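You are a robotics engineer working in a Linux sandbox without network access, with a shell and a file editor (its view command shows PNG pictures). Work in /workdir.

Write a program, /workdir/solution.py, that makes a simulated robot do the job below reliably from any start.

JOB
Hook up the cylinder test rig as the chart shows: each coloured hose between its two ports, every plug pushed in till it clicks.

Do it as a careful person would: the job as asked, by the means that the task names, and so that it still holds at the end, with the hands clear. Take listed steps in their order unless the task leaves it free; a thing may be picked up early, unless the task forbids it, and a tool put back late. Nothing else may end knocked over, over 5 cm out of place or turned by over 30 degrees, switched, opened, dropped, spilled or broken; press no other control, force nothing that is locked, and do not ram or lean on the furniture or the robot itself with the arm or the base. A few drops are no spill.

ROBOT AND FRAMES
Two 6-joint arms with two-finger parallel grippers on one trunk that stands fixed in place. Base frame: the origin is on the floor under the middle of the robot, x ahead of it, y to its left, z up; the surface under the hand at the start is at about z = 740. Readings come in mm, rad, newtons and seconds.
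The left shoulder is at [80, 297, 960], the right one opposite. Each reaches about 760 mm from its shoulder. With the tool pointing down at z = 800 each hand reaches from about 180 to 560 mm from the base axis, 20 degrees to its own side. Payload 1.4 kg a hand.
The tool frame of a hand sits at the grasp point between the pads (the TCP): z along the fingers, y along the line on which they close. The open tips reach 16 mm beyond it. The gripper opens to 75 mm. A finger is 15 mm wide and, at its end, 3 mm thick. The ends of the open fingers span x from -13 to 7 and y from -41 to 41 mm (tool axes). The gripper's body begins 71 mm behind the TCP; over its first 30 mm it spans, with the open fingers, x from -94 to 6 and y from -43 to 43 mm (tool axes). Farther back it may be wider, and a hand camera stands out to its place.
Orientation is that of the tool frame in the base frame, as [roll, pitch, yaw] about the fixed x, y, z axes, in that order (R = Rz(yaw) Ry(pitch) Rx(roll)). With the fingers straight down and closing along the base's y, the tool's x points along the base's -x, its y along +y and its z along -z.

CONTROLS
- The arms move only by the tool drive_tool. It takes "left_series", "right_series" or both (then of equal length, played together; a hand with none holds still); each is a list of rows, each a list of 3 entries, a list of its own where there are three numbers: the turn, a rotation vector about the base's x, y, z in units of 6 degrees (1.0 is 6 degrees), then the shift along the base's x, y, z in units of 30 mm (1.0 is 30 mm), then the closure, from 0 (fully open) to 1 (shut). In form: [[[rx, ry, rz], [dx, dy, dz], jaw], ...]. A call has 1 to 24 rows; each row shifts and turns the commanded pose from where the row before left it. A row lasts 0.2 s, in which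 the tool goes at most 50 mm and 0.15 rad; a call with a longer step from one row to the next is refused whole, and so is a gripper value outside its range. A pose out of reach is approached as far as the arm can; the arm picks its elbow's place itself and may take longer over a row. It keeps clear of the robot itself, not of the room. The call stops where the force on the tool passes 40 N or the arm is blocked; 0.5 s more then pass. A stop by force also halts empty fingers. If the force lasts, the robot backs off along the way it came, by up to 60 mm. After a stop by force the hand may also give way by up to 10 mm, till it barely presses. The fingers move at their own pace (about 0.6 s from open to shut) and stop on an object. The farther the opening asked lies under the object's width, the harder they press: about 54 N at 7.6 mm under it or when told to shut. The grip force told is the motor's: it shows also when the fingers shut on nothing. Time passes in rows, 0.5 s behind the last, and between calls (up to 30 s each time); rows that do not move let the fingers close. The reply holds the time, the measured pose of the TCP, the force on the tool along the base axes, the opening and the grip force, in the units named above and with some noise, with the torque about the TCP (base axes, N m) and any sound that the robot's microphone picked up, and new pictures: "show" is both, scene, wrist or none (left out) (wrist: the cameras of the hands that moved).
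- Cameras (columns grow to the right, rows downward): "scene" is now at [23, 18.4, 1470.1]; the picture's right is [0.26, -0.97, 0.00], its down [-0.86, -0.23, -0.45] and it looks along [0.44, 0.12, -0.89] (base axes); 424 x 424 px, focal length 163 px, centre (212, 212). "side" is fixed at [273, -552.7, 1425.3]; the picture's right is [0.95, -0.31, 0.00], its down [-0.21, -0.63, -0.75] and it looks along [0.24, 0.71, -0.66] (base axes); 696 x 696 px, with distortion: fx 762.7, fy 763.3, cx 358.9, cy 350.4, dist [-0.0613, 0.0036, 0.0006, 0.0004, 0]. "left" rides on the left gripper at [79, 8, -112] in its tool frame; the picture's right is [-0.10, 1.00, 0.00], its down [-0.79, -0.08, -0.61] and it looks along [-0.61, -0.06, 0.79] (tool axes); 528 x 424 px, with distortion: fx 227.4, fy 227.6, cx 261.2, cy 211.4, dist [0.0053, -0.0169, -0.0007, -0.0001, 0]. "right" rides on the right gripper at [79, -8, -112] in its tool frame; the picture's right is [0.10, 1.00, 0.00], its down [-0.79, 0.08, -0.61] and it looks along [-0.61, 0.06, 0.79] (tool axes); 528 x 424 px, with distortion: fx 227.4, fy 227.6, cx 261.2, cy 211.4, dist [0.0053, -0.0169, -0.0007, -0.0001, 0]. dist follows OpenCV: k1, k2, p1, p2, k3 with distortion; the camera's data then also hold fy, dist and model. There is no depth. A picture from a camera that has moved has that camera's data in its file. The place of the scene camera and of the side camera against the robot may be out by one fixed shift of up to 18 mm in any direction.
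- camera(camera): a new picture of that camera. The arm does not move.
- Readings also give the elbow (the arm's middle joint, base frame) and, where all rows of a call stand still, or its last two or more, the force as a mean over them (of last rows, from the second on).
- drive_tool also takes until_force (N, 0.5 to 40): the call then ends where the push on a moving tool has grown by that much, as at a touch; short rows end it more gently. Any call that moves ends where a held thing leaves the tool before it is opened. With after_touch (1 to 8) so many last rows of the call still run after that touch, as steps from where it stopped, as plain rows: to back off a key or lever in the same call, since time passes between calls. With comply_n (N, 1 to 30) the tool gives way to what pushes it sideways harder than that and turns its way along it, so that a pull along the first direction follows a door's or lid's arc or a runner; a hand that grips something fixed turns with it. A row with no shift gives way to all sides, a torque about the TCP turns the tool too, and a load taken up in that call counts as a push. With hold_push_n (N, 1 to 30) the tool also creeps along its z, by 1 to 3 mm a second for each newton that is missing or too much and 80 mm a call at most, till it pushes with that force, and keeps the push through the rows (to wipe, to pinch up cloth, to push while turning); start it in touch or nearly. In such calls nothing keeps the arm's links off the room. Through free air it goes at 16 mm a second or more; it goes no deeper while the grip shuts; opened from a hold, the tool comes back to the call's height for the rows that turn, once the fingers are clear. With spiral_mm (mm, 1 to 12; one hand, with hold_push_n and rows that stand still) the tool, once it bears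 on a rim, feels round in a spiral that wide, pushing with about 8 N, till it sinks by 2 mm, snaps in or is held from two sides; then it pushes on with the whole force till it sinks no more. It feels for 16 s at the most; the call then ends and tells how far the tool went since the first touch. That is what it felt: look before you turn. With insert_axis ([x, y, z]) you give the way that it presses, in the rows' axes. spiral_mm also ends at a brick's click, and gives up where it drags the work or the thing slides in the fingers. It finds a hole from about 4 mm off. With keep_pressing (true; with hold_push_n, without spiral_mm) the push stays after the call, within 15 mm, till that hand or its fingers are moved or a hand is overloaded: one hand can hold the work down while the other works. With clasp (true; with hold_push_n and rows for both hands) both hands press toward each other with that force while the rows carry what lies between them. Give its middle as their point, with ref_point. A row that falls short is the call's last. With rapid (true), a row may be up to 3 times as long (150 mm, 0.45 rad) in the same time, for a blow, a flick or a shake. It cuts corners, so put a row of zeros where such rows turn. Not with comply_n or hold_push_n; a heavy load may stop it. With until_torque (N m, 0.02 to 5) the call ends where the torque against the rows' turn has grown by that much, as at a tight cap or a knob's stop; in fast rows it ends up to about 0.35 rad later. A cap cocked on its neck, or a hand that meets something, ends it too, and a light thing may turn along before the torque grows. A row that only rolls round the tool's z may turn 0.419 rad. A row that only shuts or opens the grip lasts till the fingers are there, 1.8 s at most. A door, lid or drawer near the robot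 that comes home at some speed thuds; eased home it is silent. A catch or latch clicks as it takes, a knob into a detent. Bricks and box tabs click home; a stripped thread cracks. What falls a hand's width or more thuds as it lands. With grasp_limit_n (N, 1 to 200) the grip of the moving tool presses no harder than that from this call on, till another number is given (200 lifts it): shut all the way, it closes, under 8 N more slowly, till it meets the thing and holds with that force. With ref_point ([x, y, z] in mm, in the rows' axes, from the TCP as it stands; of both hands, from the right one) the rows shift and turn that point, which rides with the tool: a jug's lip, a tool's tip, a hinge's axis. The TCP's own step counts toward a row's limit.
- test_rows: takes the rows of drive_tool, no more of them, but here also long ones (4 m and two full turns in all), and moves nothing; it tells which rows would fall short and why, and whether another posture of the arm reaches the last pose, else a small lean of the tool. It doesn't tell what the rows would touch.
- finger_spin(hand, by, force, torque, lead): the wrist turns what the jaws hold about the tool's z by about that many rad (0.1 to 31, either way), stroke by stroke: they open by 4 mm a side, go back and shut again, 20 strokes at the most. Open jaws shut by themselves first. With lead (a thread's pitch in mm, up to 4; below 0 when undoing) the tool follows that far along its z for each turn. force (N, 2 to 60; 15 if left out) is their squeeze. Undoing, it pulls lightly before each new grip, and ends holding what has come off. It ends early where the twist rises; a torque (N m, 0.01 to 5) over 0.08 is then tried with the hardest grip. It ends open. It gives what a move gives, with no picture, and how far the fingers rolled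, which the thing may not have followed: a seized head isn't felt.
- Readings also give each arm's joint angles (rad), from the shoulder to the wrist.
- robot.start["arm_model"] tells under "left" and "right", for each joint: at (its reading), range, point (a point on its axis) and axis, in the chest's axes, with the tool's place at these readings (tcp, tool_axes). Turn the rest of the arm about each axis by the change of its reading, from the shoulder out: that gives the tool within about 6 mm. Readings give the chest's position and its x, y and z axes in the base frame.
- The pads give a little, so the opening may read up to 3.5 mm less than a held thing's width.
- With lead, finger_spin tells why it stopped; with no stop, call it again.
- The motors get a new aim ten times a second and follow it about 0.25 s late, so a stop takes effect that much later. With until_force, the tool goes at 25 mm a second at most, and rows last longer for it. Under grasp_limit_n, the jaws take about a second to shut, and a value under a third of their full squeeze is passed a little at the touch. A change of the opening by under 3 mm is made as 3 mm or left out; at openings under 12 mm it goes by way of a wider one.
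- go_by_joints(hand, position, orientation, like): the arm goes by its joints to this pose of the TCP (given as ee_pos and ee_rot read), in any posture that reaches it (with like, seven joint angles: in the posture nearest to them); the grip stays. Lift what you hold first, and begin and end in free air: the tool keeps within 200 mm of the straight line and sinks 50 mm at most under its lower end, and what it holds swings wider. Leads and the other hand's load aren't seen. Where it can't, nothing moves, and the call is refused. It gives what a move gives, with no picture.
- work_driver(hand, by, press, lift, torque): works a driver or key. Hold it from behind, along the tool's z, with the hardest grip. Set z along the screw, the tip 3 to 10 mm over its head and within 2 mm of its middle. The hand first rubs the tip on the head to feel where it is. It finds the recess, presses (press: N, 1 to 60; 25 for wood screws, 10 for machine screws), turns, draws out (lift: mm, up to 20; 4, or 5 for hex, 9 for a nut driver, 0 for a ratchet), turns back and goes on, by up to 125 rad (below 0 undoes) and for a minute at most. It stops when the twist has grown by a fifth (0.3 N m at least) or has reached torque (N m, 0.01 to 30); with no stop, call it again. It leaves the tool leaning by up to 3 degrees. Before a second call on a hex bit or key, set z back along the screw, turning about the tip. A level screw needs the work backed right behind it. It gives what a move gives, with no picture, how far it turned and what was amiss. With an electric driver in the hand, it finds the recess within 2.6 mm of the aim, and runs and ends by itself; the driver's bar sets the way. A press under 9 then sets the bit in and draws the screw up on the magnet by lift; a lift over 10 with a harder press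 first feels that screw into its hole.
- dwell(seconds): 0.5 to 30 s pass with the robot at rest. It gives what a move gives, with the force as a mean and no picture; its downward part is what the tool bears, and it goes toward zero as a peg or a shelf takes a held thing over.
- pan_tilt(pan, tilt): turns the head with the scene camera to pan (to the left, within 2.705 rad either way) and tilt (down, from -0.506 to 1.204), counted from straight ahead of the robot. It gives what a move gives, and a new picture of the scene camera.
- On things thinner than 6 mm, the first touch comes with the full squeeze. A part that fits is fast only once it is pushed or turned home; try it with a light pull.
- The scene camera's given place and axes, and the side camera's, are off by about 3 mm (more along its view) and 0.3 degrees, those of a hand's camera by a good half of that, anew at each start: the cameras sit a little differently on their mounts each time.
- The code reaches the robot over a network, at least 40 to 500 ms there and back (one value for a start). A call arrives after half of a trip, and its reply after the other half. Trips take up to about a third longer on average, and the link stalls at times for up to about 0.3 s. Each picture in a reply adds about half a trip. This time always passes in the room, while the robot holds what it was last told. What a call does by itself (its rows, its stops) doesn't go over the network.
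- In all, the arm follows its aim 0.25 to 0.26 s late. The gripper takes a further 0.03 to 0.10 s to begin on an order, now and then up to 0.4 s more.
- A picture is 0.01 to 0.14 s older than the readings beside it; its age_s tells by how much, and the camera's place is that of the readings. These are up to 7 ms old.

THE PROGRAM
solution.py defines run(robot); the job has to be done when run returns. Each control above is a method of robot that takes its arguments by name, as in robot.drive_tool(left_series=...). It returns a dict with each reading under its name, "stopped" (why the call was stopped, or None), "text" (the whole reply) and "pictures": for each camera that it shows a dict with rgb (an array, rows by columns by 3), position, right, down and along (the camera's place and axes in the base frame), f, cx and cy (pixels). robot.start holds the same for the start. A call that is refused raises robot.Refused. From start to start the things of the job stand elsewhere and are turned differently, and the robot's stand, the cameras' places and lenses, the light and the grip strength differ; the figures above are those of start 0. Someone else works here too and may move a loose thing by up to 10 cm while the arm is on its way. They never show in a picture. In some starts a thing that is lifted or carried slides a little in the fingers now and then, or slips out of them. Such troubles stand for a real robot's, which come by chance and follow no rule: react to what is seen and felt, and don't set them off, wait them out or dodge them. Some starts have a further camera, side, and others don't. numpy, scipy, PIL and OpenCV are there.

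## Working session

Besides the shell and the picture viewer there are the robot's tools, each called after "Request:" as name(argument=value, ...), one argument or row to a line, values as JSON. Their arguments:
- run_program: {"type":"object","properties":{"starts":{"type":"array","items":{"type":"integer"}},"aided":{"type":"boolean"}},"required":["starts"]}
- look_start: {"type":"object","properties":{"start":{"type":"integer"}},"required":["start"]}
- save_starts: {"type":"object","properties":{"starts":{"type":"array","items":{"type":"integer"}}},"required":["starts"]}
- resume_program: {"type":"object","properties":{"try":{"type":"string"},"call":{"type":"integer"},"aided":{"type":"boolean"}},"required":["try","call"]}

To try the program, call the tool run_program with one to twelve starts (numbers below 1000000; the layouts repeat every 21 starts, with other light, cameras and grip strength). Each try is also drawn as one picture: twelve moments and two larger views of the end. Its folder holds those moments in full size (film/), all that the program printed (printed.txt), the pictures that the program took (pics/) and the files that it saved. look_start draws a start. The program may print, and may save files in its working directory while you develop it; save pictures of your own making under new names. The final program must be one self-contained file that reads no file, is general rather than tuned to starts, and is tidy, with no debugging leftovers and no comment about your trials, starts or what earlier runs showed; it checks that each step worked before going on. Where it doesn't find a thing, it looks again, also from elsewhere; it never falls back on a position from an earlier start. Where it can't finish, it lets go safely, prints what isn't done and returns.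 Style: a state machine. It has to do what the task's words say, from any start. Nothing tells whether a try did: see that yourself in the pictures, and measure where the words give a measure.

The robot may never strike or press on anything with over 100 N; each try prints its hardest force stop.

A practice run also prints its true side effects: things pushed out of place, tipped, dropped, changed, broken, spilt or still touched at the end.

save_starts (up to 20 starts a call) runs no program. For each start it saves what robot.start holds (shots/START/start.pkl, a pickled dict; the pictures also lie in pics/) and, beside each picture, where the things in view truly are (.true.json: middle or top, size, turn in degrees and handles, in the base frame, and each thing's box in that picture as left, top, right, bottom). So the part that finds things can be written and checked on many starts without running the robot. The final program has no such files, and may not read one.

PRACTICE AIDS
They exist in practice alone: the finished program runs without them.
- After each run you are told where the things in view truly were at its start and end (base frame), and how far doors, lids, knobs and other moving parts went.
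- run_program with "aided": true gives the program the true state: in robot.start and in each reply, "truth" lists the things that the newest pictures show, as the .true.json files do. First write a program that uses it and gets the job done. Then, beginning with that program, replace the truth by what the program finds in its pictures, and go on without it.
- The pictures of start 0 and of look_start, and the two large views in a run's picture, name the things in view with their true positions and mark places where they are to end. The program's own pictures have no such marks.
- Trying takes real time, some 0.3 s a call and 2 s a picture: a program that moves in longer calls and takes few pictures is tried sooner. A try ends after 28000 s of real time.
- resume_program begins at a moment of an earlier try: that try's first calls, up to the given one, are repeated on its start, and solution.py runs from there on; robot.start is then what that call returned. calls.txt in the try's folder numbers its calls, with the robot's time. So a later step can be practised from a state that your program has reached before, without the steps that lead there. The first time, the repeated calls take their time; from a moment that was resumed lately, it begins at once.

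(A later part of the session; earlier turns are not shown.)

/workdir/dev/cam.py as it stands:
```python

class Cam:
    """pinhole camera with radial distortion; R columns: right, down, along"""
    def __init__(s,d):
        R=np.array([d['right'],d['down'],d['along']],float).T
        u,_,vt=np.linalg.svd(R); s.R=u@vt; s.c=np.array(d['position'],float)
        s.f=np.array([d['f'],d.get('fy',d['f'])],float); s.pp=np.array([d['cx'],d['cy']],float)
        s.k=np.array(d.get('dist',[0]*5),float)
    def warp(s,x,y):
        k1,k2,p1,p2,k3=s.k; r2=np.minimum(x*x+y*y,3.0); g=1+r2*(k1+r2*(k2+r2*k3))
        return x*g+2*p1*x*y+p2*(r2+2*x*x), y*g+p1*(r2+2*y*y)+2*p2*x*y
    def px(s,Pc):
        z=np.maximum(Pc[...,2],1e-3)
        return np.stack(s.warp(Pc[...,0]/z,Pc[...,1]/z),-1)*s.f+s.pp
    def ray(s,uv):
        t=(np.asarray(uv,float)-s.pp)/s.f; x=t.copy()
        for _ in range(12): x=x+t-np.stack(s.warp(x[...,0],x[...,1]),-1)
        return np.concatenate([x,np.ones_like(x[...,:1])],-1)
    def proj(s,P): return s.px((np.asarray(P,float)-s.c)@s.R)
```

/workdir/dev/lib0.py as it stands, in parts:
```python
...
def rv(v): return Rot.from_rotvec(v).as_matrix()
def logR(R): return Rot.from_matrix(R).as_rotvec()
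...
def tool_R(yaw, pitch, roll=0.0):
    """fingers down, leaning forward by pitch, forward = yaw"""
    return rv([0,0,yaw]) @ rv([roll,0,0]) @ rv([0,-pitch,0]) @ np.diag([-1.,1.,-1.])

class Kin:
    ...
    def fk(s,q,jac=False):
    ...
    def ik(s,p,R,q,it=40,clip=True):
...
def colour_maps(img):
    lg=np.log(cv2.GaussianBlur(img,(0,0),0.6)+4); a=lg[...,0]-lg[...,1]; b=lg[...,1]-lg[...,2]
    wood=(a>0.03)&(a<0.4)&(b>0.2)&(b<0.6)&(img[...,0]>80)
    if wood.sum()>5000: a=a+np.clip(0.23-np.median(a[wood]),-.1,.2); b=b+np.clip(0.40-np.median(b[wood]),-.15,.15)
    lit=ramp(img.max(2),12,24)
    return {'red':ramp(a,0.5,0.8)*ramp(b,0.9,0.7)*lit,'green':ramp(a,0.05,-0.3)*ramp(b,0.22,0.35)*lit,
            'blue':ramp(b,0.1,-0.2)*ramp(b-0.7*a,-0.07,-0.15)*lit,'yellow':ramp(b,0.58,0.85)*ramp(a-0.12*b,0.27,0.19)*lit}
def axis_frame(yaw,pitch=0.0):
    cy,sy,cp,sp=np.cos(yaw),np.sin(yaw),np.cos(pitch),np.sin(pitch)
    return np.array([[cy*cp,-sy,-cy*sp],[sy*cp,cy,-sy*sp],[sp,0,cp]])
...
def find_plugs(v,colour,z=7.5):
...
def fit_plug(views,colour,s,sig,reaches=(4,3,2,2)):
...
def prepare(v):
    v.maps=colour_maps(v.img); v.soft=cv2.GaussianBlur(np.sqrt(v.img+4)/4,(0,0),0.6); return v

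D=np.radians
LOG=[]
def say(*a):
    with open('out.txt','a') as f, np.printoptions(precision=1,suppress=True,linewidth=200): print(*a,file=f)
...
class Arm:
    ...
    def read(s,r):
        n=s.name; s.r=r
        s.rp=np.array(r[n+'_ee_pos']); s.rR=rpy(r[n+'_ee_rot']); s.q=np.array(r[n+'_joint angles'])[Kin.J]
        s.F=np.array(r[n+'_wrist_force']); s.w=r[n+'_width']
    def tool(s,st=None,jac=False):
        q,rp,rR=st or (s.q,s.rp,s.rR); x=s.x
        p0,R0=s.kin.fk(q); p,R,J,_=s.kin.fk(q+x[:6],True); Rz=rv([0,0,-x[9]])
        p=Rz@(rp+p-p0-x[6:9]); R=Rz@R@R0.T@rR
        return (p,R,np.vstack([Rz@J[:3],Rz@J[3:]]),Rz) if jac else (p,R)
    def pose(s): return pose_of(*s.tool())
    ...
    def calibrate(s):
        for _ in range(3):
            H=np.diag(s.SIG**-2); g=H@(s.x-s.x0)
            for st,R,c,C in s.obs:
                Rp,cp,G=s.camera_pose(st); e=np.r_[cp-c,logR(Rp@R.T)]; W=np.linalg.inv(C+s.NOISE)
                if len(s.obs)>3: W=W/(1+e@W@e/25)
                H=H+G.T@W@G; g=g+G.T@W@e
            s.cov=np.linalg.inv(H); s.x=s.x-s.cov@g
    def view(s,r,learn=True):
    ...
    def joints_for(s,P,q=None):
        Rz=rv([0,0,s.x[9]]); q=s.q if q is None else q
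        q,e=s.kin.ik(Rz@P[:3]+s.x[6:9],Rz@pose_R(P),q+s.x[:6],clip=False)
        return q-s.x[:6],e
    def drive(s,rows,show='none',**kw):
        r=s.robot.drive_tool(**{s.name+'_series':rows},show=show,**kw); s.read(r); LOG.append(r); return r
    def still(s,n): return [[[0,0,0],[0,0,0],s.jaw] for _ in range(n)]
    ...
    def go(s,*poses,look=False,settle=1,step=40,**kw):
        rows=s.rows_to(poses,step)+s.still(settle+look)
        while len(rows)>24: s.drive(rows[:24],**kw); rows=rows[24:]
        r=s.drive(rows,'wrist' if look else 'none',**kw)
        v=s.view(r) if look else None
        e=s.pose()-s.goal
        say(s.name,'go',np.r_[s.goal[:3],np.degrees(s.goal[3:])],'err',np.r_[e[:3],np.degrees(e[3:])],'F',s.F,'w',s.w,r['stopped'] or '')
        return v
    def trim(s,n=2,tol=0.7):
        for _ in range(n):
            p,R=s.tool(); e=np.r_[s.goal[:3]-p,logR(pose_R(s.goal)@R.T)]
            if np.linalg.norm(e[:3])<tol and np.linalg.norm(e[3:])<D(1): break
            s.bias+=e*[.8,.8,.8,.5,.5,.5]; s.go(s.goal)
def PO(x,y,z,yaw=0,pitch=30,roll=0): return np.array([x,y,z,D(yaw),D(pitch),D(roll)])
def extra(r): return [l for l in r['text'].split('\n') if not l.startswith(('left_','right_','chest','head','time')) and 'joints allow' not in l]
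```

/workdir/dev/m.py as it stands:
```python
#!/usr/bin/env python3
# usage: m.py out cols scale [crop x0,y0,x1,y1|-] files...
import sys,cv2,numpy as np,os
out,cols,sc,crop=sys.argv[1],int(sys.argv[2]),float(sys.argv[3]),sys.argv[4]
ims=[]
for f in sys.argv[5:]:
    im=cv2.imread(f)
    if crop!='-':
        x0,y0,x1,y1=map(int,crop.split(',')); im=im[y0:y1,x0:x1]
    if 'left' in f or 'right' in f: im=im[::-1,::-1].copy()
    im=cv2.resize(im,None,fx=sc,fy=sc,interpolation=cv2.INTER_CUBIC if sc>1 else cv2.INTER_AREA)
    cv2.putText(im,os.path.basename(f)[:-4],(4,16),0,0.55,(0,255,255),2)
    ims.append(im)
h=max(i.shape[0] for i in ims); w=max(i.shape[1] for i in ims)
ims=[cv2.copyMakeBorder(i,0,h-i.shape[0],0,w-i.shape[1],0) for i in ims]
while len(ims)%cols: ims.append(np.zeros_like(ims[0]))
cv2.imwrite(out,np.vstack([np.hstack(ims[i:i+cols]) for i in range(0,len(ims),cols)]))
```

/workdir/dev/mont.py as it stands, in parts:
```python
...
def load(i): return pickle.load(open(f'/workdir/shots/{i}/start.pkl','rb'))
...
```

View /workdir/dev/v.png

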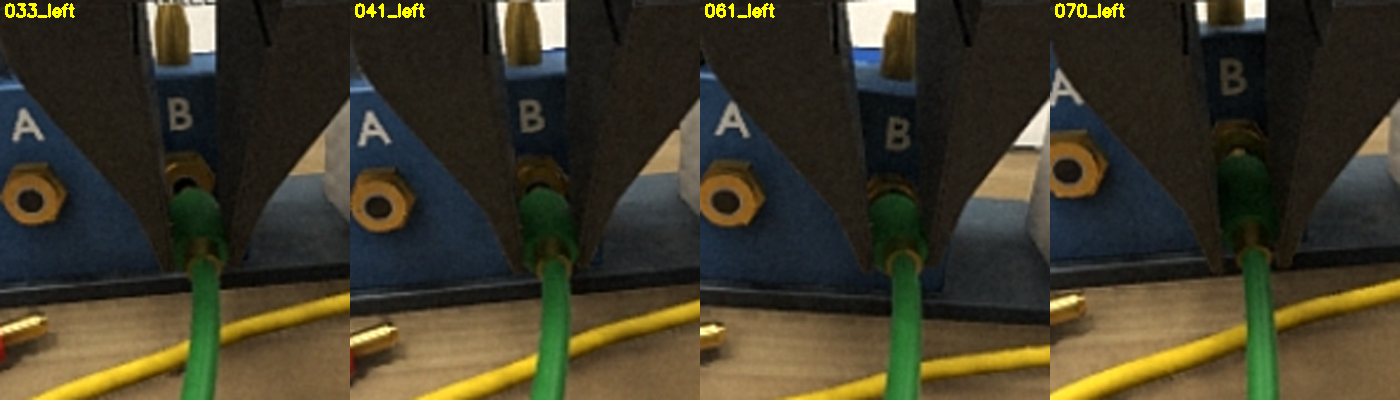

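View /workdir/runs/008_start0/film.png

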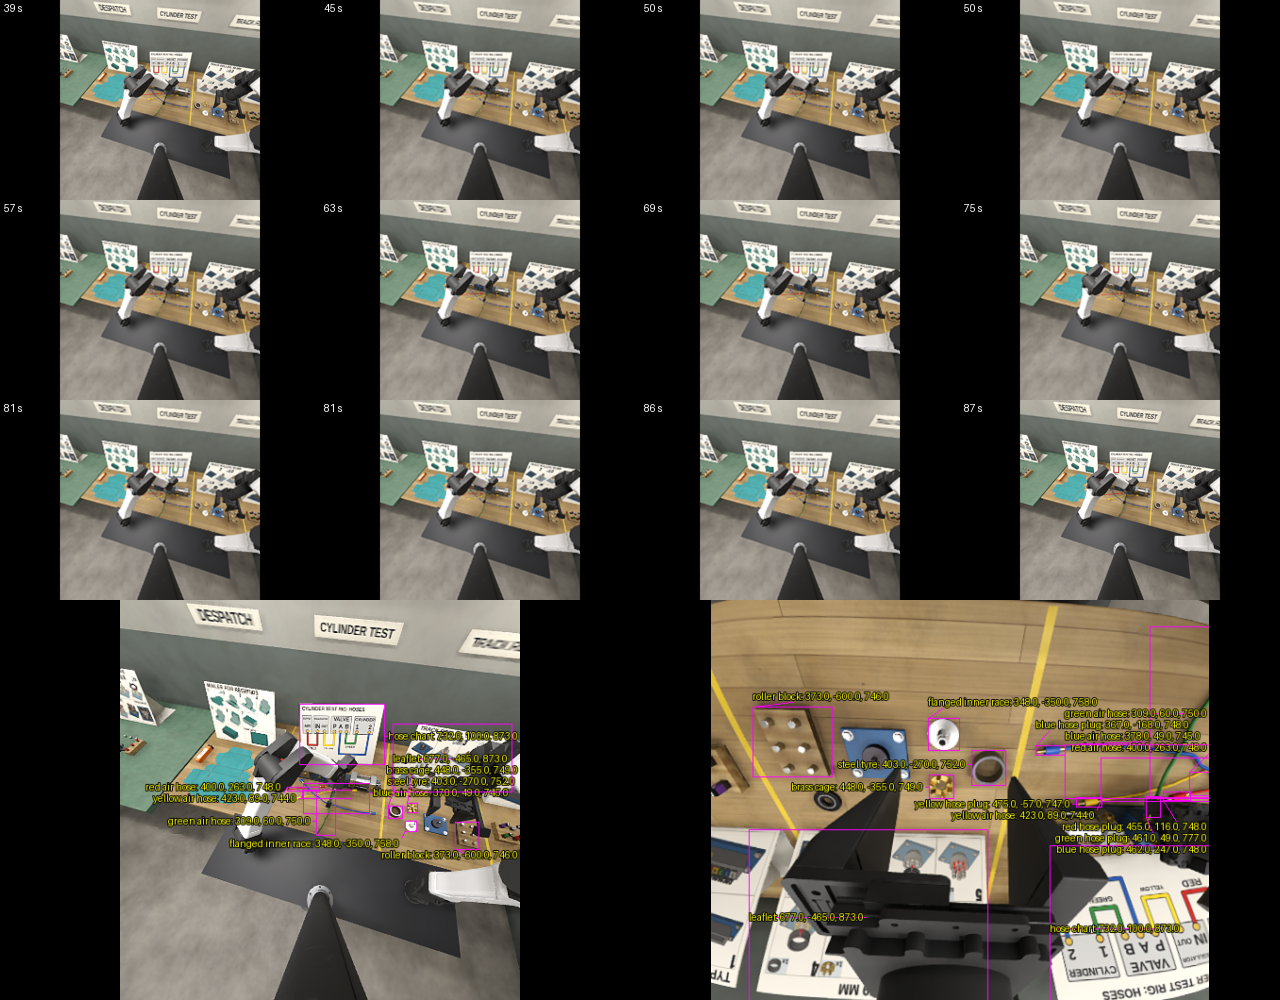

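```bash
cd /workdir/dev; cat > e6.py <<'E'

KJ=np.array([280,420,420,18,14,14.])*1000
def run(robot):
    st0=pickle.load(open('/workdir/runs/005_start0/log.pkl','rb'))[0]
    now=robot.start; robot.start=st0
    L=Arm(robot,'left'); L.read(now); L.jaw=1
    Q=Arm(robot,'right'); Q.read(now); Q.x0[6:9]=Q.x[6:9]=490,96,740; Q.cp,Q.cR=Q.rp.copy(),Q.rR.copy(); Q.goal=Q.pose()
    L.x,L.obs,L.cp,L.cR,L.bias,L.goal=pickle.load(open('/workdir/runs/005_start0/state.pkl','rb')); L.calibrate()
    T=tool_R(0,D(30)); tip=T.T@[37,-0.5,-8.2]
    def rep(tag):
        p,R=L.tool(); P=L.pose(); qc,_=L.kin.ik(L.cp-L.bias[:3],rv(-L.bias[3:])@L.cR,L.q,clip=False); J=L.kin.fk(L.q,True)[2]
        W=np.r_[L.r.get('left_mean force',L.F),np.array(L.r['left_ft_torque'])*1000]
        say(tag,'tip',p+R@tip,np.degrees(P[3:]),'F',W[:3],'dq',np.degrees(qc-L.q),'tau',-J.T@W/100,L.r['stopped'] or '',extra(L.r))
    def look():
        r=robot.camera(camera='right'); LOG.append(r)
        r=robot.camera(camera='left'); L.read(r); LOG.append(r); v=L.view(r,False); say('   cam tip',v.tp+v.tR@tip,[(t['centre'],t['yaw']) for t in r['truth'] if t['name']=='green hose plug'])
    def press(t,F,M=np.zeros(3),n=1):
        P=PO(*(t-T@tip),0); q,_=L.joints_for(P); J=L.kin.fk(q,True)[2]; F=np.array(F,float)
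        q=q+J.T@np.r_[F,np.cross(T@tip,F)+M]/KJ; p,R=L.kin.fk(q); p=p+L.bias[:3]; R=rv(L.bias[3:])@R
        dp=p-L.cp; dr=logR(R@L.cR.T); m=max(n,int(np.ceil(max(np.linalg.norm(dp)/49,np.linalg.norm(dr)/0.147))))
        L.cp,L.cR=p,R; r=L.drive([[list(dr/m/D(6)),list(dp/m/30),1]]*m+L.still(2))
        if r['stopped']: L.cp,L.cR=L.rp.copy(),L.rR.copy()
    try:
        Q.go(PO(-80,-200,150,60,20)); Q.go(PO(-62,-165,60,60,20))
        L.go(PO(-52,-47,48.5,0)); L.trim(); v=L.go(L.goal,look=True); say('tp',v.tp); rep('start'); look()
        say([t for t in L.r['truth'] if 'green' in t['name']])
        t=np.array([-14,-47.3,40.3])
        for x in (-11,-7,-5):
            t[0]=x; press(t,[0,0,0]); rep(x)
        look()
        for f in range(3,31,3):
            p,R=L.tool(); t[0]=(p+R@tip)[0]+2
            press(t,[f,0,0],n=2); rep('F%d'%f); look()
            if 'click' in L.r['text'] or L.r['stopped']: say(L.r['text']); break
        for f in (15,5,0,-3,-6):
            p,R=L.tool(); t[0]=(p+R@tip)[0]-2; press(t,[f,0,0],n=3); rep('F%d'%f)
            if f in (0,-6): look()
    finally:
        pickle.dump([robot.start]+LOG,open('log.pkl','wb')); pickle.dump((L.x,L.obs,L.cp,L.cR,L.bias,L.goal),open('state.pkl','wb'))
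E
cat lib0.py e6.py > ../solution.py
```

```text
(no output)
```

Request:
resume_program(
  try="005_start0",
  call=22,
  aided=true,
)

```text
start 0: the program crashed; ended at 49 s after 8 calls; force stops 0; side effects: green hose b is still touched; picture: runs/009_start0/film.png
truly, at the start (base frame, mm): red air hose middle [399.0, 262.0, 748.0]; red hose plug middle [338.0, 406.0, 747.0], turned -158.0 degrees; red hose plug middle [454.0, 116.0, 748.0], turned 22.0 degrees; yellow air hose middle [423.0, 89.0, 744.0]; yellow hose plug middle [349.0, 226.0, 747.0], turned -146.0 degrees; yellow hose plug middle [475.0, -57.0, 747.0], turned 15.0 degrees; green air hose middle [248.0, 41.0, 744.0]; green hose plug middle [235.0, 197.0, 747.0], turned -178.0 degrees; green hose plug middle [260.0, -114.0, 747.0], turned 5.0 degrees; blue air hose middle [378.0, 49.0, 746.0]; blue hose plug middle [462.0, 247.0, 748.0], turned -33.0 degrees; blue hose plug middle [368.0, -168.0, 748.0], turned -171.0 degrees; teal mailer right inner wall middle [333.0, 506.0, 741.0], turned to 0.0 degrees (shut 90.0, open 0.0); steel tyre middle [403.0, -270.0, 752.0], turned -90.0 degrees; teal mailer right wall top middle [333.0, 535.0, 741.0], turned to 0.0 degrees (shut 90.0, open 0.0); teal mailer right outer wall middle [333.0, 565.0, 741.0], turned to -0.0 degrees (shut 90.0, open 0.0)
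truly, at the end (base frame, mm): red air hose middle [399.0, 262.0, 748.0]; red hose plug middle [454.0, 116.0, 748.0], turned 22.0 degrees; yellow air hose middle [423.0, 89.0, 744.0]; yellow hose plug middle [349.0, 226.0, 747.0], turned -146.0 degrees; yellow hose plug middle [475.0, -57.0, 747.0], turned 15.0 degrees; green air hose middle [300.0, 81.0, 761.0]; green hose plug middle [156.0, 136.0, 737.0], turned 170.0 degrees; green hose plug middle [450.0, 48.0, 781.0], turned -75.0 degrees; blue air hose middle [378.0, 49.0, 746.0]; blue hose plug middle [462.0, 247.0, 748.0], turned -33.0 degrees; blue hose plug middle [368.0, -168.0, 748.0], turned -171.0 degrees; steel tyre middle [403.0, -270.0, 752.0], turned -90.0 degrees; flanged inner race middle [348.0, -350.0, 758.0], turned -90.0 degrees; brass cage middle [448.0, -355.0, 749.0], turned -80.0 degrees; hose chart middle [732.0, 100.0, 873.0], turned -77.0 degrees; leaflet middle [677.0, -465.0, 873.0], turned -90.0 degrees
truly, parts that move: teal mailer right inner wall turns from 90 (shut) to 0 (open) degrees: 0 at the start, 0 to 0 on the way, 0 at the end; teal mailer right wall top turns from 90 (shut) to 0 (open) degrees: 0 at the start, 0 to 0 on the way, 0 at the end; teal mailer right outer wall turns from 90 (shut) to 0 (open) degrees: -0 at the start, -0 to -0 on the way, -0 at the end
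Traceback (most recent call last):
  File "solution.py", line 422, in run
    L.go(PO(-52,-47,48.5,0)); L.trim(); v=L.go(L.goal,look=True); say('tp',v.tp); rep('start'); look()
                                                                                                ~~~~^^
  File "solution.py", line 413, in look
    r=robot.camera(camera='left'); L.read(r); LOG.append(r); v=L.view(r,False); say('   cam tip',v.tp+v.tR@tip,[(t['centre'],t['yaw']) for t in r['truth'] if t['name']=='green hose plug'])
                                   ~~~~~~^^^
  File "solution.py", line 325, in read
    s.rp=np.array(r[n+'_ee_pos']); s.rR=rpy(r[n+'_ee_rot']); s.q=np.array(r[n+'_joint angles'])[Kin.J]
                  ~^^^^^^^^^^^^^
KeyError: 'left_ee_pos'
```

```bash
cd /workdir; grep -v '  view' runs/009_start0*/out.txt | cut -c1-700; ls runs/009_start0*/pics | grep png | tr '\n' ' '
```

```text
right go [ -80. -200.  150.   60.   20.    0.] err [-1.7 -4.8  1.2 -1.  -0.5 -0. ] F [-1.9 -1.8  0.2] w 74.9 
right go [ -62. -165.   60.   60.   20.    0.] err [-18.7 -37.9  89.4  -0.4  -0.4  -0.2] F [-1.9 -1.4  0.9] w 74.9 
left go [-52.  -47.   48.5   0.   30.    0. ] err [-0.4 -1.3  0.5  0.1 -0.  -0.3] F [-3.   1.4 -0.2] w 13.3 
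left go [-52.  -47.   48.5   0.   30.    0. ] err [-0.4 -1.1  0.5 -0.1 -0.  -0.2] F [-2.4  2.   0.3] w 13.3 
left go [-52.  -47.   48.5   0.   30.    0. ] err [-0.4 -0.9  0.2 -0.2 -0.  -0.2] F [-1.8  0.7  1.2] w 13.3 
left go [-52.  -47.   48.5   0.   30.    0. ] err [-0.7 -0.9 -0.1 -0.2 -0.  -0.1] F [-1.7  0.3  0.8] w 13.3 
tp [-53.4 -49.   48.2]
start tip [-15.7 -48.5  40.1] [-0.2 30.  -0.1] F [-1.   0.7  0.9] dq [-0.   0.   0.   0.1  0.1  0.1] tau [-0.3  2.8 -1.2 -1.3 -0.3  0.2]  []
030_side.png 037_left.png 038_right.png 039_left.png 
```

```bash
cd /workdir; python3 - <<'E'
import pickle
log=pickle.load(open('runs/009_start0/log.pkl','rb'))
print(log[2]['text']); print(log[-1]['text']); print(list(log[-1])); print([t for t in log[-1]['truth'] if 'green' in t['name']])
print(log[0].keys())
st=pickle.load(open('shots/0/start.pkl','rb')); print(st['arm_model']['right'])
E
python3 dev/m.py dev/v.png 2 1.5 - runs/009_start0/pics/038_right.png runs/009_start0/pics/039_left.png
```

```text
time_s: 43.5
left_ee_pos: [430.4, 34.3, 801.4]
left_ee_rot: [-3.084, 0.604, -3.082]
left_wrist_force: [0.1, -0.4, 0.4]
left_ft_torque: [0.02, -0.03, 0.04]
left_width: 13.3
left_grip_force: 54.2
left_joint angles: [0.693, 0.595, 0.0, 1.857, 0.185, 1.922, 0.642]
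left_elbow: [189.0, 193.1, 1179.1]
right_ee_pos: [409.3, -106.9, 889.4]
right_ee_rot: [-3.138, 0.342, -2.101]
right_wrist_force: [-1.9, -1.4, 0.9]
right_ft_torque: [-0.02, 0.04, -0.07]
right_width: 74.9
right_grip_force: 0.0
right_joint angles: [0.487, 0.4, 0.0, 1.698, 0.745, 1.396, -0.525]
right_elbow: [167.8, -242.0, 1203.1]
right hand out of reach, approached as far as the arm can: row 1 (row 1: the arm would meet the other arm; short by 30.0 mm and 0.0 rad)
right joints allow a turn about the tool's z of: [0.0, -0.524]
chest position: [-0.0, 0.1, 960.0]
chest axes: [[1.0, 0.0, 0.0], [0.0, 1.0, 0.0], [0.0, 0.0, 1.0]]
head pan, tilt: [0.26, 1.1]
taken
['stopped', 'text', 'taken', 'truth', 'pictures']
[{'name': 'green air hose', 'centre': [300.0, 81.0, 761.0], 'corners': [[175.0, 129.0, 742.0], [429.0, 48.0, 781.0], [429.0, 48.0, 781.0], [175.0, 129.0, 742.0]], 'top_z': 781.0}, {'name': 'green hose plug', 'centre': [156.0, 136.0, 737.0], 'size': [15.0, 15.0, 46.0], 'yaw': 170.0, 'tilt': 75, 'foot_top_z': [723.0, 750.0]}, {'name': 'green hose plug', 'centre': [450.0, 48.0, 781.0], 'size': [15.0, 15.0, 46.0], 'yaw': -75.0, 'tilt': 91, 'foot_top_z': [773.0, 789.0]}]
dict_keys(['stopped', 'text', 'time_s', 'left_ee_pos', 'left_ee_rot', 'left_wrist_force', 'left_ft_torque', 'left_width', 'left_grip_force', 'left_joint angles', 'left_elbow', 'right_ee_pos', 'right_ee_rot', 'right_wrist_force', 'right_ft_torque', 'right_width', 'right_grip_force', 'right_joint angles', 'right_elbow', 'chest position', 'chest axes', 'head pan, tilt', 'pictures', 'arm_model'])
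{'at': [0.85067, 0.47805, 0.0, 1.12818, 1.52594, 1.56277, 0.84125], 'range': [[-2.58309, 3.01942], [-1.53589, 2.05949], [0.0, 0.0], [0.03491, 3.05433], [-1.53589, 1.53589], [0.03491, 3.10669], [-2.05949, 2.05949]], 'point': [[60.0, -300.0, -40.9], [73.2, -284.9, 0.0], [73.2, -284.9, 0.0], [153.3, -193.7, 234.4], [316.2, -8.0, 285.7], [342.7, 22.2, 212.1], [316.6, -7.1, 176.4]], 'axis': [[0.0, 0.0, 1.0], [-0.7517, 0.6595, 0.0], [0.0, 0.0, 0.0], [-0.7517, 0.6595, 0.0], [-0.7517, 0.6595, 0.0], [-0.6595, -0.7516, -0.0095], [0.0002, 0.0124, -0.9999]], 'slides': [False, False, False, False, False, False, False], 'tcp': [272.7, -5.9, 45.4], 'tool_axes': [[-1.0, -0.0094, -0.0003], [-0.0094, 0.9999, 0.0124], [0.0002, 0.0124, -0.9999]]}
```

View /workdir/dev/v.png

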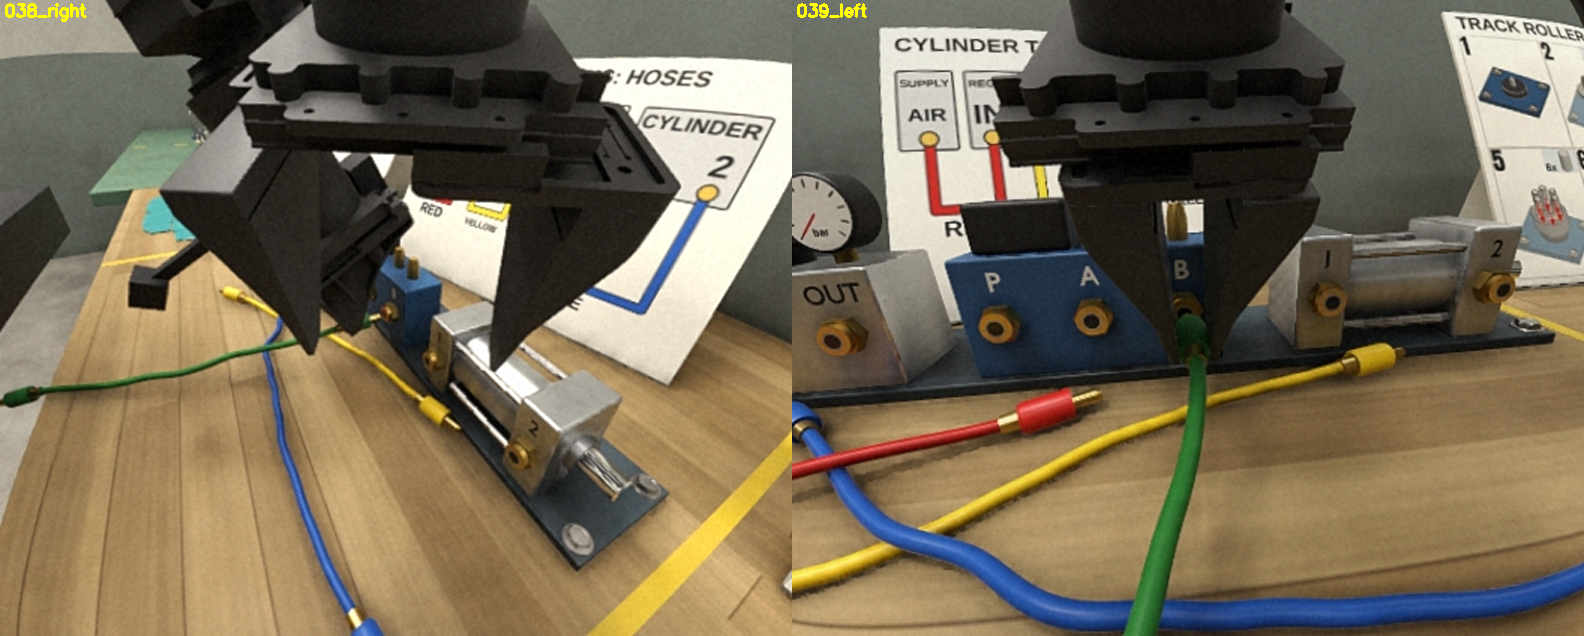

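```bash
cd /workdir/dev; python3 - <<'E'
s=open('e6.py').read()
s=s.replace("        r=robot.camera(camera='right'); LOG.append(r)\n","")
s=s.replace("L.read(r); LOG.append(r); v=L.view(r,False)","r.update({k:x for k,x in L.r.items() if k.startswith('left')}); LOG.append(r); v=L.view(r,False)")
s=s.replace("(t['centre'],t['yaw'])","(t['centre'],t['tilt'])").replace("if t['name']=='green hose plug'","if t['name']=='green hose plug' and t['centre'][0]>400")
s=s.replace("        Q.go(PO(-80,-200,150,60,20)); Q.go(PO(-62,-165,60,60,20))\n","").replace("        say([t for t in L.r['truth'] if 'green' in t['name']])\n","")
open('e6.py','w').write(s)
E
cat lib0.py e6.py > ../solution.py
```

```text
(no output)
```

Request:
resume_program(
  try="005_start0",
  call=22,
  aided=true,
)

```text
start 0: the program ran to its end; ended at 79 s after 35 calls; force stops 0; side effects: green hose b is still touched; picture: runs/010_start0/film.png
truly, at the start (base frame, mm): red air hose middle [399.0, 262.0, 748.0]; red hose plug middle [338.0, 406.0, 747.0], turned -158.0 degrees; red hose plug middle [454.0, 116.0, 748.0], turned 22.0 degrees; yellow air hose middle [423.0, 89.0, 744.0]; yellow hose plug middle [349.0, 226.0, 747.0], turned -146.0 degrees; yellow hose plug middle [475.0, -57.0, 747.0], turned 15.0 degrees; green air hose middle [248.0, 41.0, 744.0]; green hose plug middle [235.0, 197.0, 747.0], turned -178.0 degrees; green hose plug middle [260.0, -114.0, 747.0], turned 5.0 degrees; blue air hose middle [378.0, 49.0, 746.0]; blue hose plug middle [462.0, 247.0, 748.0], turned -33.0 degrees; blue hose plug middle [368.0, -168.0, 748.0], turned -171.0 degrees; teal mailer right inner wall middle [333.0, 506.0, 741.0], turned to 0.0 degrees (shut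 90.0, open 0.0); steel tyre middle [403.0, -270.0, 752.0], turned -90.0 degrees; teal mailer right wall top middle [333.0, 535.0, 741.0], turned to 0.0 degrees (shut 90.0, open 0.0); teal mailer right outer wall middle [333.0, 565.0, 741.0], turned to -0.0 degrees (shut 90.0, open 0.0)
truly, at the end (base frame, mm): red air hose middle [399.0, 262.0, 748.0]; red hose plug middle [454.0, 116.0, 748.0], turned 22.0 degrees; yellow air hose middle [423.0, 89.0, 744.0]; yellow hose plug middle [475.0, -57.0, 747.0], turned 15.0 degrees; green air hose middle [315.0, 67.0, 760.0]; green hose plug middle [162.0, 94.0, 742.0], turned 176.0 degrees; green hose plug middle [469.0, 49.0, 781.0], turned -56.0 degrees; blue air hose middle [378.0, 49.0, 746.0]; blue hose plug middle [462.0, 247.0, 748.0], turned -33.0 degrees; blue hose plug middle [368.0, -168.0, 748.0], turned -171.0 degrees; flanged inner race middle [348.0, -350.0, 758.0], turned -90.0 degrees; steel tyre middle [403.0, -270.0, 752.0], turned -90.0 degrees; hose chart middle [732.0, 100.0, 873.0], turned -77.0 degrees; brass cage middle [448.0, -355.0, 749.0], turned -80.0 degrees; roller block middle [373.0, -600.0, 746.0], turned -90.0 degrees; leaflet middle [677.0, -465.0, 873.0], turned -90.0 degrees
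truly, parts that move: teal mailer right inner wall turns from 90 (shut) to 0 (open) degrees: 0 at the start, 0 to 0 on the way, 0 at the end; teal mailer right wall top turns from 90 (shut) to 0 (open) degrees: 0 at the start, 0 to 0 on the way, 0 at the end; teal mailer right outer wall turns from 90 (shut) to 0 (open) degrees: -0 at the start, -0 to -0 on the way, -0 at the end
```

```bash
cd /workdir; grep -v '  view' runs/010_start0*/out.txt | cut -c1-400; python3 dev/m.py dev/v.png 7 3 235,170,305,260 runs/010_start0/pics/0*_left.png
```

```text
left go [-52.  -47.   48.5   0.   30.    0. ] err [-0.6 -1.   1.   0.1 -0.  -0.3] F [-2.8  2.   0.8] w 13.3 
left go [-52.  -47.   48.5   0.   30.    0. ] err [-0.4 -0.4  0.2 -0.1 -0.  -0.1] F [-1.8  0.7  0.5] w 13.3 
left go [-52.  -47.   48.5   0.   30.    0. ] err [-0.7 -0.5 -0.1 -0.2 -0.  -0.1] F [-2.9  1.2  0.7] w 13.3 
tp [-53.5 -48.5  48.2]
start tip [-15.7 -48.1  40.1] [-0.2 30.  -0.1] F [-1.8  1.   0.7] dq [-0.   0.   0.   0.1  0.1  0.1] tau [-0.7  0.1 -5.4 -3.7 -0.1  0.2]  []
   cam tip [-16.5 -49.3  39.8] [([450.0, 48.0, 781.0], 91)]
-11 tip [-12.1 -47.4  40. ] [-0.2 30.1 -0.1] F [-3.3  1.9  0.6] dq [-0.   0.2 -0.4  0.3 -0.   0. ] tau [ -1.   -2.8 -11.7  -7.3   0.2   0.2]  []
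-7 tip [ -9.  -47.5  39.4] [-0.1 29.8  0.1] F [-3.3  2.2  0.4] dq [-0.1  0.1 -0.4 -0.   0.1 -0. ] tau [ -0.1  -3.8 -13.   -8.   -0.4   0.5]  []
-5 tip [ -8.8 -47.3  39.2] [-0.2 29.7  0.2] F [-4.6  2.4  2.7] dq [-0.2  0.3 -0.6 -0.1  0.  -0.1] tau [ -3.1   4.1 -11.   -8.9  -0.2   1.1]  []
   cam tip [-10.1 -48.5  39.3] [([457.0, 49.0, 781.0], 91)]
F3 tip [ -8.  -46.6  39.8] [-0.2 29.6  0.3] F [-3.8  0.5  1.6] dq [-0.2 -0.1 -0.1 -2.2  1.2  0.1] tau [-7.6  2.6 -6.9 -5.5  2.  -0.3]  []
   cam tip [-10.  -48.5  39.4] [([457.0, 49.0, 781.0], 90)]
F6 tip [ -6.4 -46.3  40.7] [ 0.  30.   0.5] F [-7.2  2.4  3. ] dq [-0.4 -0.1 -0.1 -3.9  2.   0.1] tau [ -9.8   1.8 -18.2 -13.8   2.4   1. ]  []
   cam tip [ -8.6 -48.5  40. ] [([458.0, 49.0, 782.0], 91)]
F9 tip [ -3.9 -45.7  40.9] [ 0.2 30.   0.7] F [-10.    3.    1.6] dq [-0.6 -0.3  0.1 -6.   2.9  0. ] tau [-14.7  -8.2 -31.4 -20.5   4.8   1.1]  []
   cam tip [ -7.  -48.5  40. ] [([460.0, 49.0, 782.0], 91)]
F12 tip [  0.3 -45.1  41.8] [ 0.5 30.6  0.6] F [-9.5  1.1  0.2] dq [-0.6 -0.2 -0.4 -7.2  3.7 -0.1] tau [-20.7 -13.3 -31.  -19.5   7.7   0.7]  []
   cam tip [ -3.6 -48.4  40.1] [([463.0, 49.0, 782.0], 91)]
F15 tip [  2.  -44.4  42. ] [ 0.7 30.5  0.5] F [-15.3   1.5  -0.3] dq [-0.9  0.1 -1.  -8.9  4.7 -0.4] tau [-33.7 -22.3 -49.6 -30.2  11.7   0.6]  []
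   cam tip [  0.2 -47.4  39.1] [([464.0, 49.0, 782.0], 91)]
F18 tip [  3.7 -43.4  42.1] [ 0.6 30.4  0.6] F [-19.3   1.9   2.9] dq [ -0.9   0.1  -1.1 -10.8   6.1  -0.2] tau [-42.1 -12.9 -52.4 -34.9  12.9   0.7]  []
   cam tip [  2.2 -47.   39. ] [([465.0, 49.0, 782.0], 91)]
F21 tip [  8.4 -43.2  42.5] [ 0.8 30.8  0.4] F [-18.9   1.2   2.2] dq [ -1.   -0.1  -1.1 -12.2   7.   -0.2] tau [-44.3 -15.5 -52.3 -34.4  14.8   0.4]  ['heard: snap']
   cam tip [  8.7 -45.8  38.8] [([469.0, 49.0, 782.0], 91)]
F24 tip [  9.7 -42.3  42.6] [ 1.  30.1  1.1] F [-25.2   1.6   3.9] dq [ -1.3  -0.2  -0.7 -15.6   7.8  -0.4] tau [-58.9 -15.7 -65.9 -44.7  18.5   1.1]  []
   cam tip [ 10.  -45.3  39.1] [([469.0, 49.0, 782.0], 90)]
F27 tip [ 10.6 -41.6  42.7] [ 1.  30.1  1. ] F [-28.4   1.4   6. ] dq [ -1.5  -0.1  -1.1 -17.2   9.   -0.4] tau [-67.5  -9.6 -68.5 -48.5  20.1   0.8]  []
   cam tip [ 10.4 -45.4  40.3] [([469.0, 49.0, 782.0], 90)]
F30 tip [ 11.6 -40.4  42.6] [ 1.  29.9  1.1] F [-30.8  -0.4   7.8] dq [ -1.4  -0.1  -1.3 -19.2  10.3  -0.3] tau [-80.3  -3.3 -66.9 -49.4  23.9   0.3]  []
   cam tip [ 13.5 -43.8  38.7] [([469.0, 49.0, 782.0], 90)]
F15 tip [  7.8 -43.6  41.4] [ 0.5 29.3  0.9] F [-13.9  -2.6   7.9] dq [ -0.7  -0.3  -0.  -10.8   5.2  -0.1] tau [-45.9  19.8 -12.7 -16.   12.7  -0.7]  []
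F5 tip [  4.7 -46.2  40.6] [ 0.  29.5  0.4] F [-3.8 -1.3  5.6] dq [-0.3 -0.1  0.2 -3.9  1.9 -0. ] tau [-15.   21.3   7.7  -0.8   3.6  -0.6]  []
F0 tip [  2.5 -48.9  40.2] [-0.3 30.   0.1] F [-1.3  0.2  2.5] dq [-0.1 -0.2  0.1  0.1  0.   0.2] tau [-2.4 10.4  4.   0.4  0.  -0.4]  []
   cam tip [  2.4 -48.5  39.7] [([469.0, 49.0, 781.0], 92)]
F-3 tip [  0.6 -50.7  40. ] [-0.6 30.3 -0.1] F [ 3.8 -1.5  2.3] dq [-0.1 -0.1  0.2  2.4 -1.1  0.3] tau [ 3.8 16.2 21.  10.6 -2.  -0.2]  []
F-6 tip [ -0.8 -51.2  39.5] [-0.8 30.2 -0.2] F [ 6.2 -0.2  0.4] dq [ 0.1 -0.2  0.4  4.1 -2.1  0.4] tau [15.4  9.  19.  10.9 -5.1  0.3]  []
   cam tip [  2.3 -48.5  39.7] [([469.0, 49.0, 781.0], 92)]
```

```bash
cd /workdir/dev; sed -i "s/'yellow':ramp(b,0.58,0.85)\*/'yellow':ramp(a,-0.1,0.0)*ramp(b,0.58,0.85)*/" plug.py; cat base.py cam.py rig.py plug.py arm.py > lib0.py; cat > x0.py <<'E'

def truth(robot,col):
    r=robot.camera(camera='side')
    return [np.r_[t['centre'],t['yaw'],t['tilt']] for t in r['truth'] if t['name']==col+' hose plug']
def calib(A):
    k=A.side; y=np.array([0,0])
    A.go(PO(-170,130*k,160),look=True); A.goal=A.pose()
    for P in (PO(-120,-50*k,120,20*k,25),PO(-120,180*k,100,-30*k,35),PO(-200,100*k,200,-10*k,10)): A.go(P,look=True)
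    say(np.degrees(A.x[:6]),A.x[6:9],A.x[10:13])
def grasp(A,col,c,yaw,pitch=30):
    s=np.r_[c[0],c[1],7.5,D(yaw),0]; A.jaw=0.5
    def at(z): return PO(*(s[:2]-12*axis_frame(s[3])[:2,0]),z,np.degrees(s[3]),pitch)
    A.go(at(120))
    for z in (70,35):
        v=prepare(A.go(at(z),look=True))
        c=[o for sc,o in find_plugs(v,col) if np.linalg.norm(o[:2]-s[:2])<40]
        if c:
            o,q,_=fit_plug([v],col,c[0],[8,8,1.5,.2,.03]); o[3]=s[3]+(o[3]-s[3]+np.pi)%(2*np.pi)-np.pi; say('   plug',o[:3],np.degrees(o[3:]),q); s=o
    A.go(at(30)); A.trim(); A.go(at(19),step=10); A.jaw=1; A.drive(A.still(3)); A.bias*=0; say('   grip',A.w)
    return s
E
cat > e7.py <<'E'

def run(robot):
    L=Arm(robot,'left'); Rr=Arm(robot,'right')
    try:
        Rr.go(PO(-215,-330,240,0,0)); calib(L)
        for col,c,yaw,Ln in (('green',(260-490,-116-96),-85,312),('blue',(368-490,-170-96),-100,442)):
            s=grasp(L,col,c,yaw); g=L.goal.copy(); T=truth(robot,col); say(T)
            far=max(T,key=lambda t:t[1])[:2]-[490,96]; u=far-g[:2]; u/=np.linalg.norm(u); a0=np.arctan2(-u[1],-u[0])
            for al in (0,10,20,25,30,35,40,45,50,60,60,30,0):
                P=g.copy(); P[2]=48; P[3]=a0+D(al); P[:2]+=u*Ln*D(al)**2/10
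                L.go(P,step=15); say('  ',al,L.r['time_s'],truth(robot,col))
            L.go(g); L.jaw=0.5; L.drive(L.still(2)); g[2]=120; L.go(g)
    finally:
        pickle.dump([robot.start]+LOG,open('log.pkl','wb'))
E
cat lib0.py x0.py e7.py > ../solution.py
```

```text
(no output)
```

Request:
run_program(
  starts=[0],
  aided=true,
)

```text
start 0: the program ran to its end; ended at 92 s after 80 calls; force stops 0; side effects: none; picture: runs/011_start0/film.png
truly, at the start (base frame, mm): red air hose middle [399.0, 262.0, 748.0]; red hose plug middle [338.0, 406.0, 747.0], turned -158.0 degrees; red hose plug middle [454.0, 116.0, 748.0], turned 22.0 degrees; yellow air hose middle [423.0, 89.0, 744.0]; yellow hose plug middle [349.0, 226.0, 747.0], turned -146.0 degrees; yellow hose plug middle [475.0, -57.0, 747.0], turned 15.0 degrees; green air hose middle [248.0, 41.0, 744.0]; green hose plug middle [235.0, 197.0, 747.0], turned -178.0 degrees; green hose plug middle [260.0, -114.0, 747.0], turned 5.0 degrees; blue air hose middle [378.0, 49.0, 746.0]; blue hose plug middle [462.0, 247.0, 748.0], turned -33.0 degrees; blue hose plug middle [368.0, -168.0, 748.0], turned -171.0 degrees; teal mailer right inner wall middle [333.0, 506.0, 741.0], turned to 0.0 degrees (shut 90.0, open 0.0); steel tyre middle [403.0, -270.0, 752.0], turned -90.0 degrees; teal mailer right wall top middle [333.0, 535.0, 741.0], turned to 0.0 degrees (shut 90.0, open 0.0); teal mailer right outer wall middle [333.0, 565.0, 741.0], turned to -0.0 degrees (shut 90.0, open 0.0)
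truly, at the end (base frame, mm): red air hose middle [400.0, 263.0, 748.0]; red hose plug middle [455.0, 116.0, 748.0], turned 22.0 degrees; yellow air hose middle [423.0, 89.0, 744.0]; yellow hose plug middle [349.0, 226.0, 747.0], turned -147.0 degrees; green air hose middle [280.0, 8.0, 744.0]; green hose plug middle [264.0, 163.0, 748.0], turned 12.0 degrees; green hose plug middle [263.0, -145.0, 747.0], turned 166.0 degrees; blue air hose middle [382.0, 48.0, 746.0]; blue hose plug middle [462.0, 248.0, 748.0], turned -33.0 degrees; blue hose plug middle [375.0, -169.0, 748.0], turned -171.0 degrees; steel tyre middle [403.0, -270.0, 752.0], turned -90.0 degrees; flanged inner race middle [348.0, -350.0, 758.0], turned -90.0 degrees; brass cage middle [448.0, -355.0, 749.0], turned -80.0 degrees; roller block middle [373.0, -600.0, 746.0], turned -90.0 degrees; leaflet middle [677.0, -465.0, 873.0], turned -90.0 degrees
truly, parts that move: teal mailer right inner wall turns from 90 (shut) to 0 (open) degrees: 0 at the start, 0 to 0 on the way, 0 at the end; teal mailer right wall top turns from 90 (shut) to 0 (open) degrees: 0 at the start, 0 to 0 on the way, 0 at the end; teal mailer right outer wall turns from 90 (shut) to 0 (open) degrees: -0 at the start, -0 to -0 on the way, -0 at the end
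```

```bash
cd /workdir; grep -v '  view\|^left go' runs/011_start0*/out.txt | sed 's/array//g; s/\.,/,/g; s/  */ /g' | cut -c1-200
```

```text
right go [-215. -330. 240. 0. 0. 0.] err [-2.8 -0.3 0.4 -0.7 -0.4 -0.1] F [-1.2 0.7 -1. ] w 74.9 
[-0. 0.5 0.4 3.6 -2.2 -2.2] [468.6 90.2 740.1] [-0.2 0.3 1.2]
 plug [-229.4 -219.5 7.9] [-85.4 0.1] 0.6703497167997999
 plug [-230.1 -222.9 7.6] [-85.4 0.2] 0.6645526396189915
 grip 13.7
[([ 235, 197, 747, -175, 90.]), ([ 257, -115, 748, -13, 90.])]
 0 26.9 [([ 234, 196, 747, -176, 90.]), ([ 258, -114, 770, -10, 90.])]
 10 28.7 [([ 234, 199, 748, -179, 90.]), ([ 258, -111, 770, 25, 90.])]
 20 30.6 [([234, 199, 748, 175, 90.]), ([ 258, -107, 770, 35, 90.])]
 25 32.2 [([233, 198, 748, 173, 90.]), ([ 259, -105, 770, 35, 90.])]
 30 33.5 [([233, 198, 748, 173, 90.]), ([ 259, -105, 770, 35, 90.])]
 35 34.9 [([233, 198, 748, 173, 90.]), ([ 258, -105, 770, 35, 90.])]
 40 36.2 [([233, 198, 748, 173, 90.]), ([ 258, -105, 770, 34, 90.])]
 45 37.5 [([233, 198, 748, 172, 90.]), ([ 258, -105, 770, 34, 90.])]
 50 38.9 [([233, 198, 748, 172, 90.]), ([ 258, -105, 770, 34, 90.])]
 60 40.2 [([233, 198, 748, 172, 90.]), ([ 258, -105, 770, 34, 90.])]
 60 41.8 [([233, 198, 748, 172, 90.]), ([ 258, -105, 770, 33, 90.])]
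 30 44.2 [([ 226, 171, 748, -171, 90.]), ([ 258, -135, 777, -11, 90.])]
 0 46.6 [([248, 150, 748, 22, 90.]), ([ 257, -143, 777, -29, 90.])]
 plug [-124.7 -275. 8.6] [-80.9 -0. ] 0.6892231723145907
 plug [-123.6 -273.8 10. ] [-80.3 0.5] 0.6631744504396153
 grip 0.0
[([461, 248, 748, -33, 90.]), ([ 375, -169, 747, -170, 90.])]
 0 65.8 [([462, 248, 748, -33, 90.]), ([ 375, -169, 748, -171, 90.])]
 10 67.5 [([462, 248, 748, -33, 90.]), ([ 375, -169, 748, -171, 90.])]
 20 69.3 [([462, 248, 748, -33, 90.]), ([ 375, -169, 748, -171, 90.])]
 25 70.8 [([462, 248, 748, -33, 90.]), ([ 375, -169, 748, -171, 90.])]
 30 72.4 [([462, 248, 748, -33, 90.]), ([ 375, -169, 748, -171, 90.])]
 35 73.9 [([462, 248, 748, -33, 90.]), ([ 375, -169, 748, -171, 90.])]
 40 75.5 [([462, 248, 748, -33, 90.]), ([ 375, -169, 748, -171, 90.])]
 45 77.1 [([462, 248, 748, -33, 90.]), ([ 375, -169, 748, -171, 90.])]
 50 78.7 [([462, 248, 748, -33, 90.]), ([ 375, -169, 748, -171, 90.])]
 60 80.4 [([462, 248, 748, -33, 90.]), ([ 375, -169, 748, -171, 90.])]
 60 82.0 [([462, 248, 748, -33, 90.]), ([ 375, -169, 748, -171, 90.])]
 30 84.4 [([462, 248, 748, -33, 90.]), ([ 375, -169, 748, -171, 90.])]
 0 86.7 [([462, 248, 748, -33, 90.]), ([ 375, -169, 748, -171, 90.])]
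```

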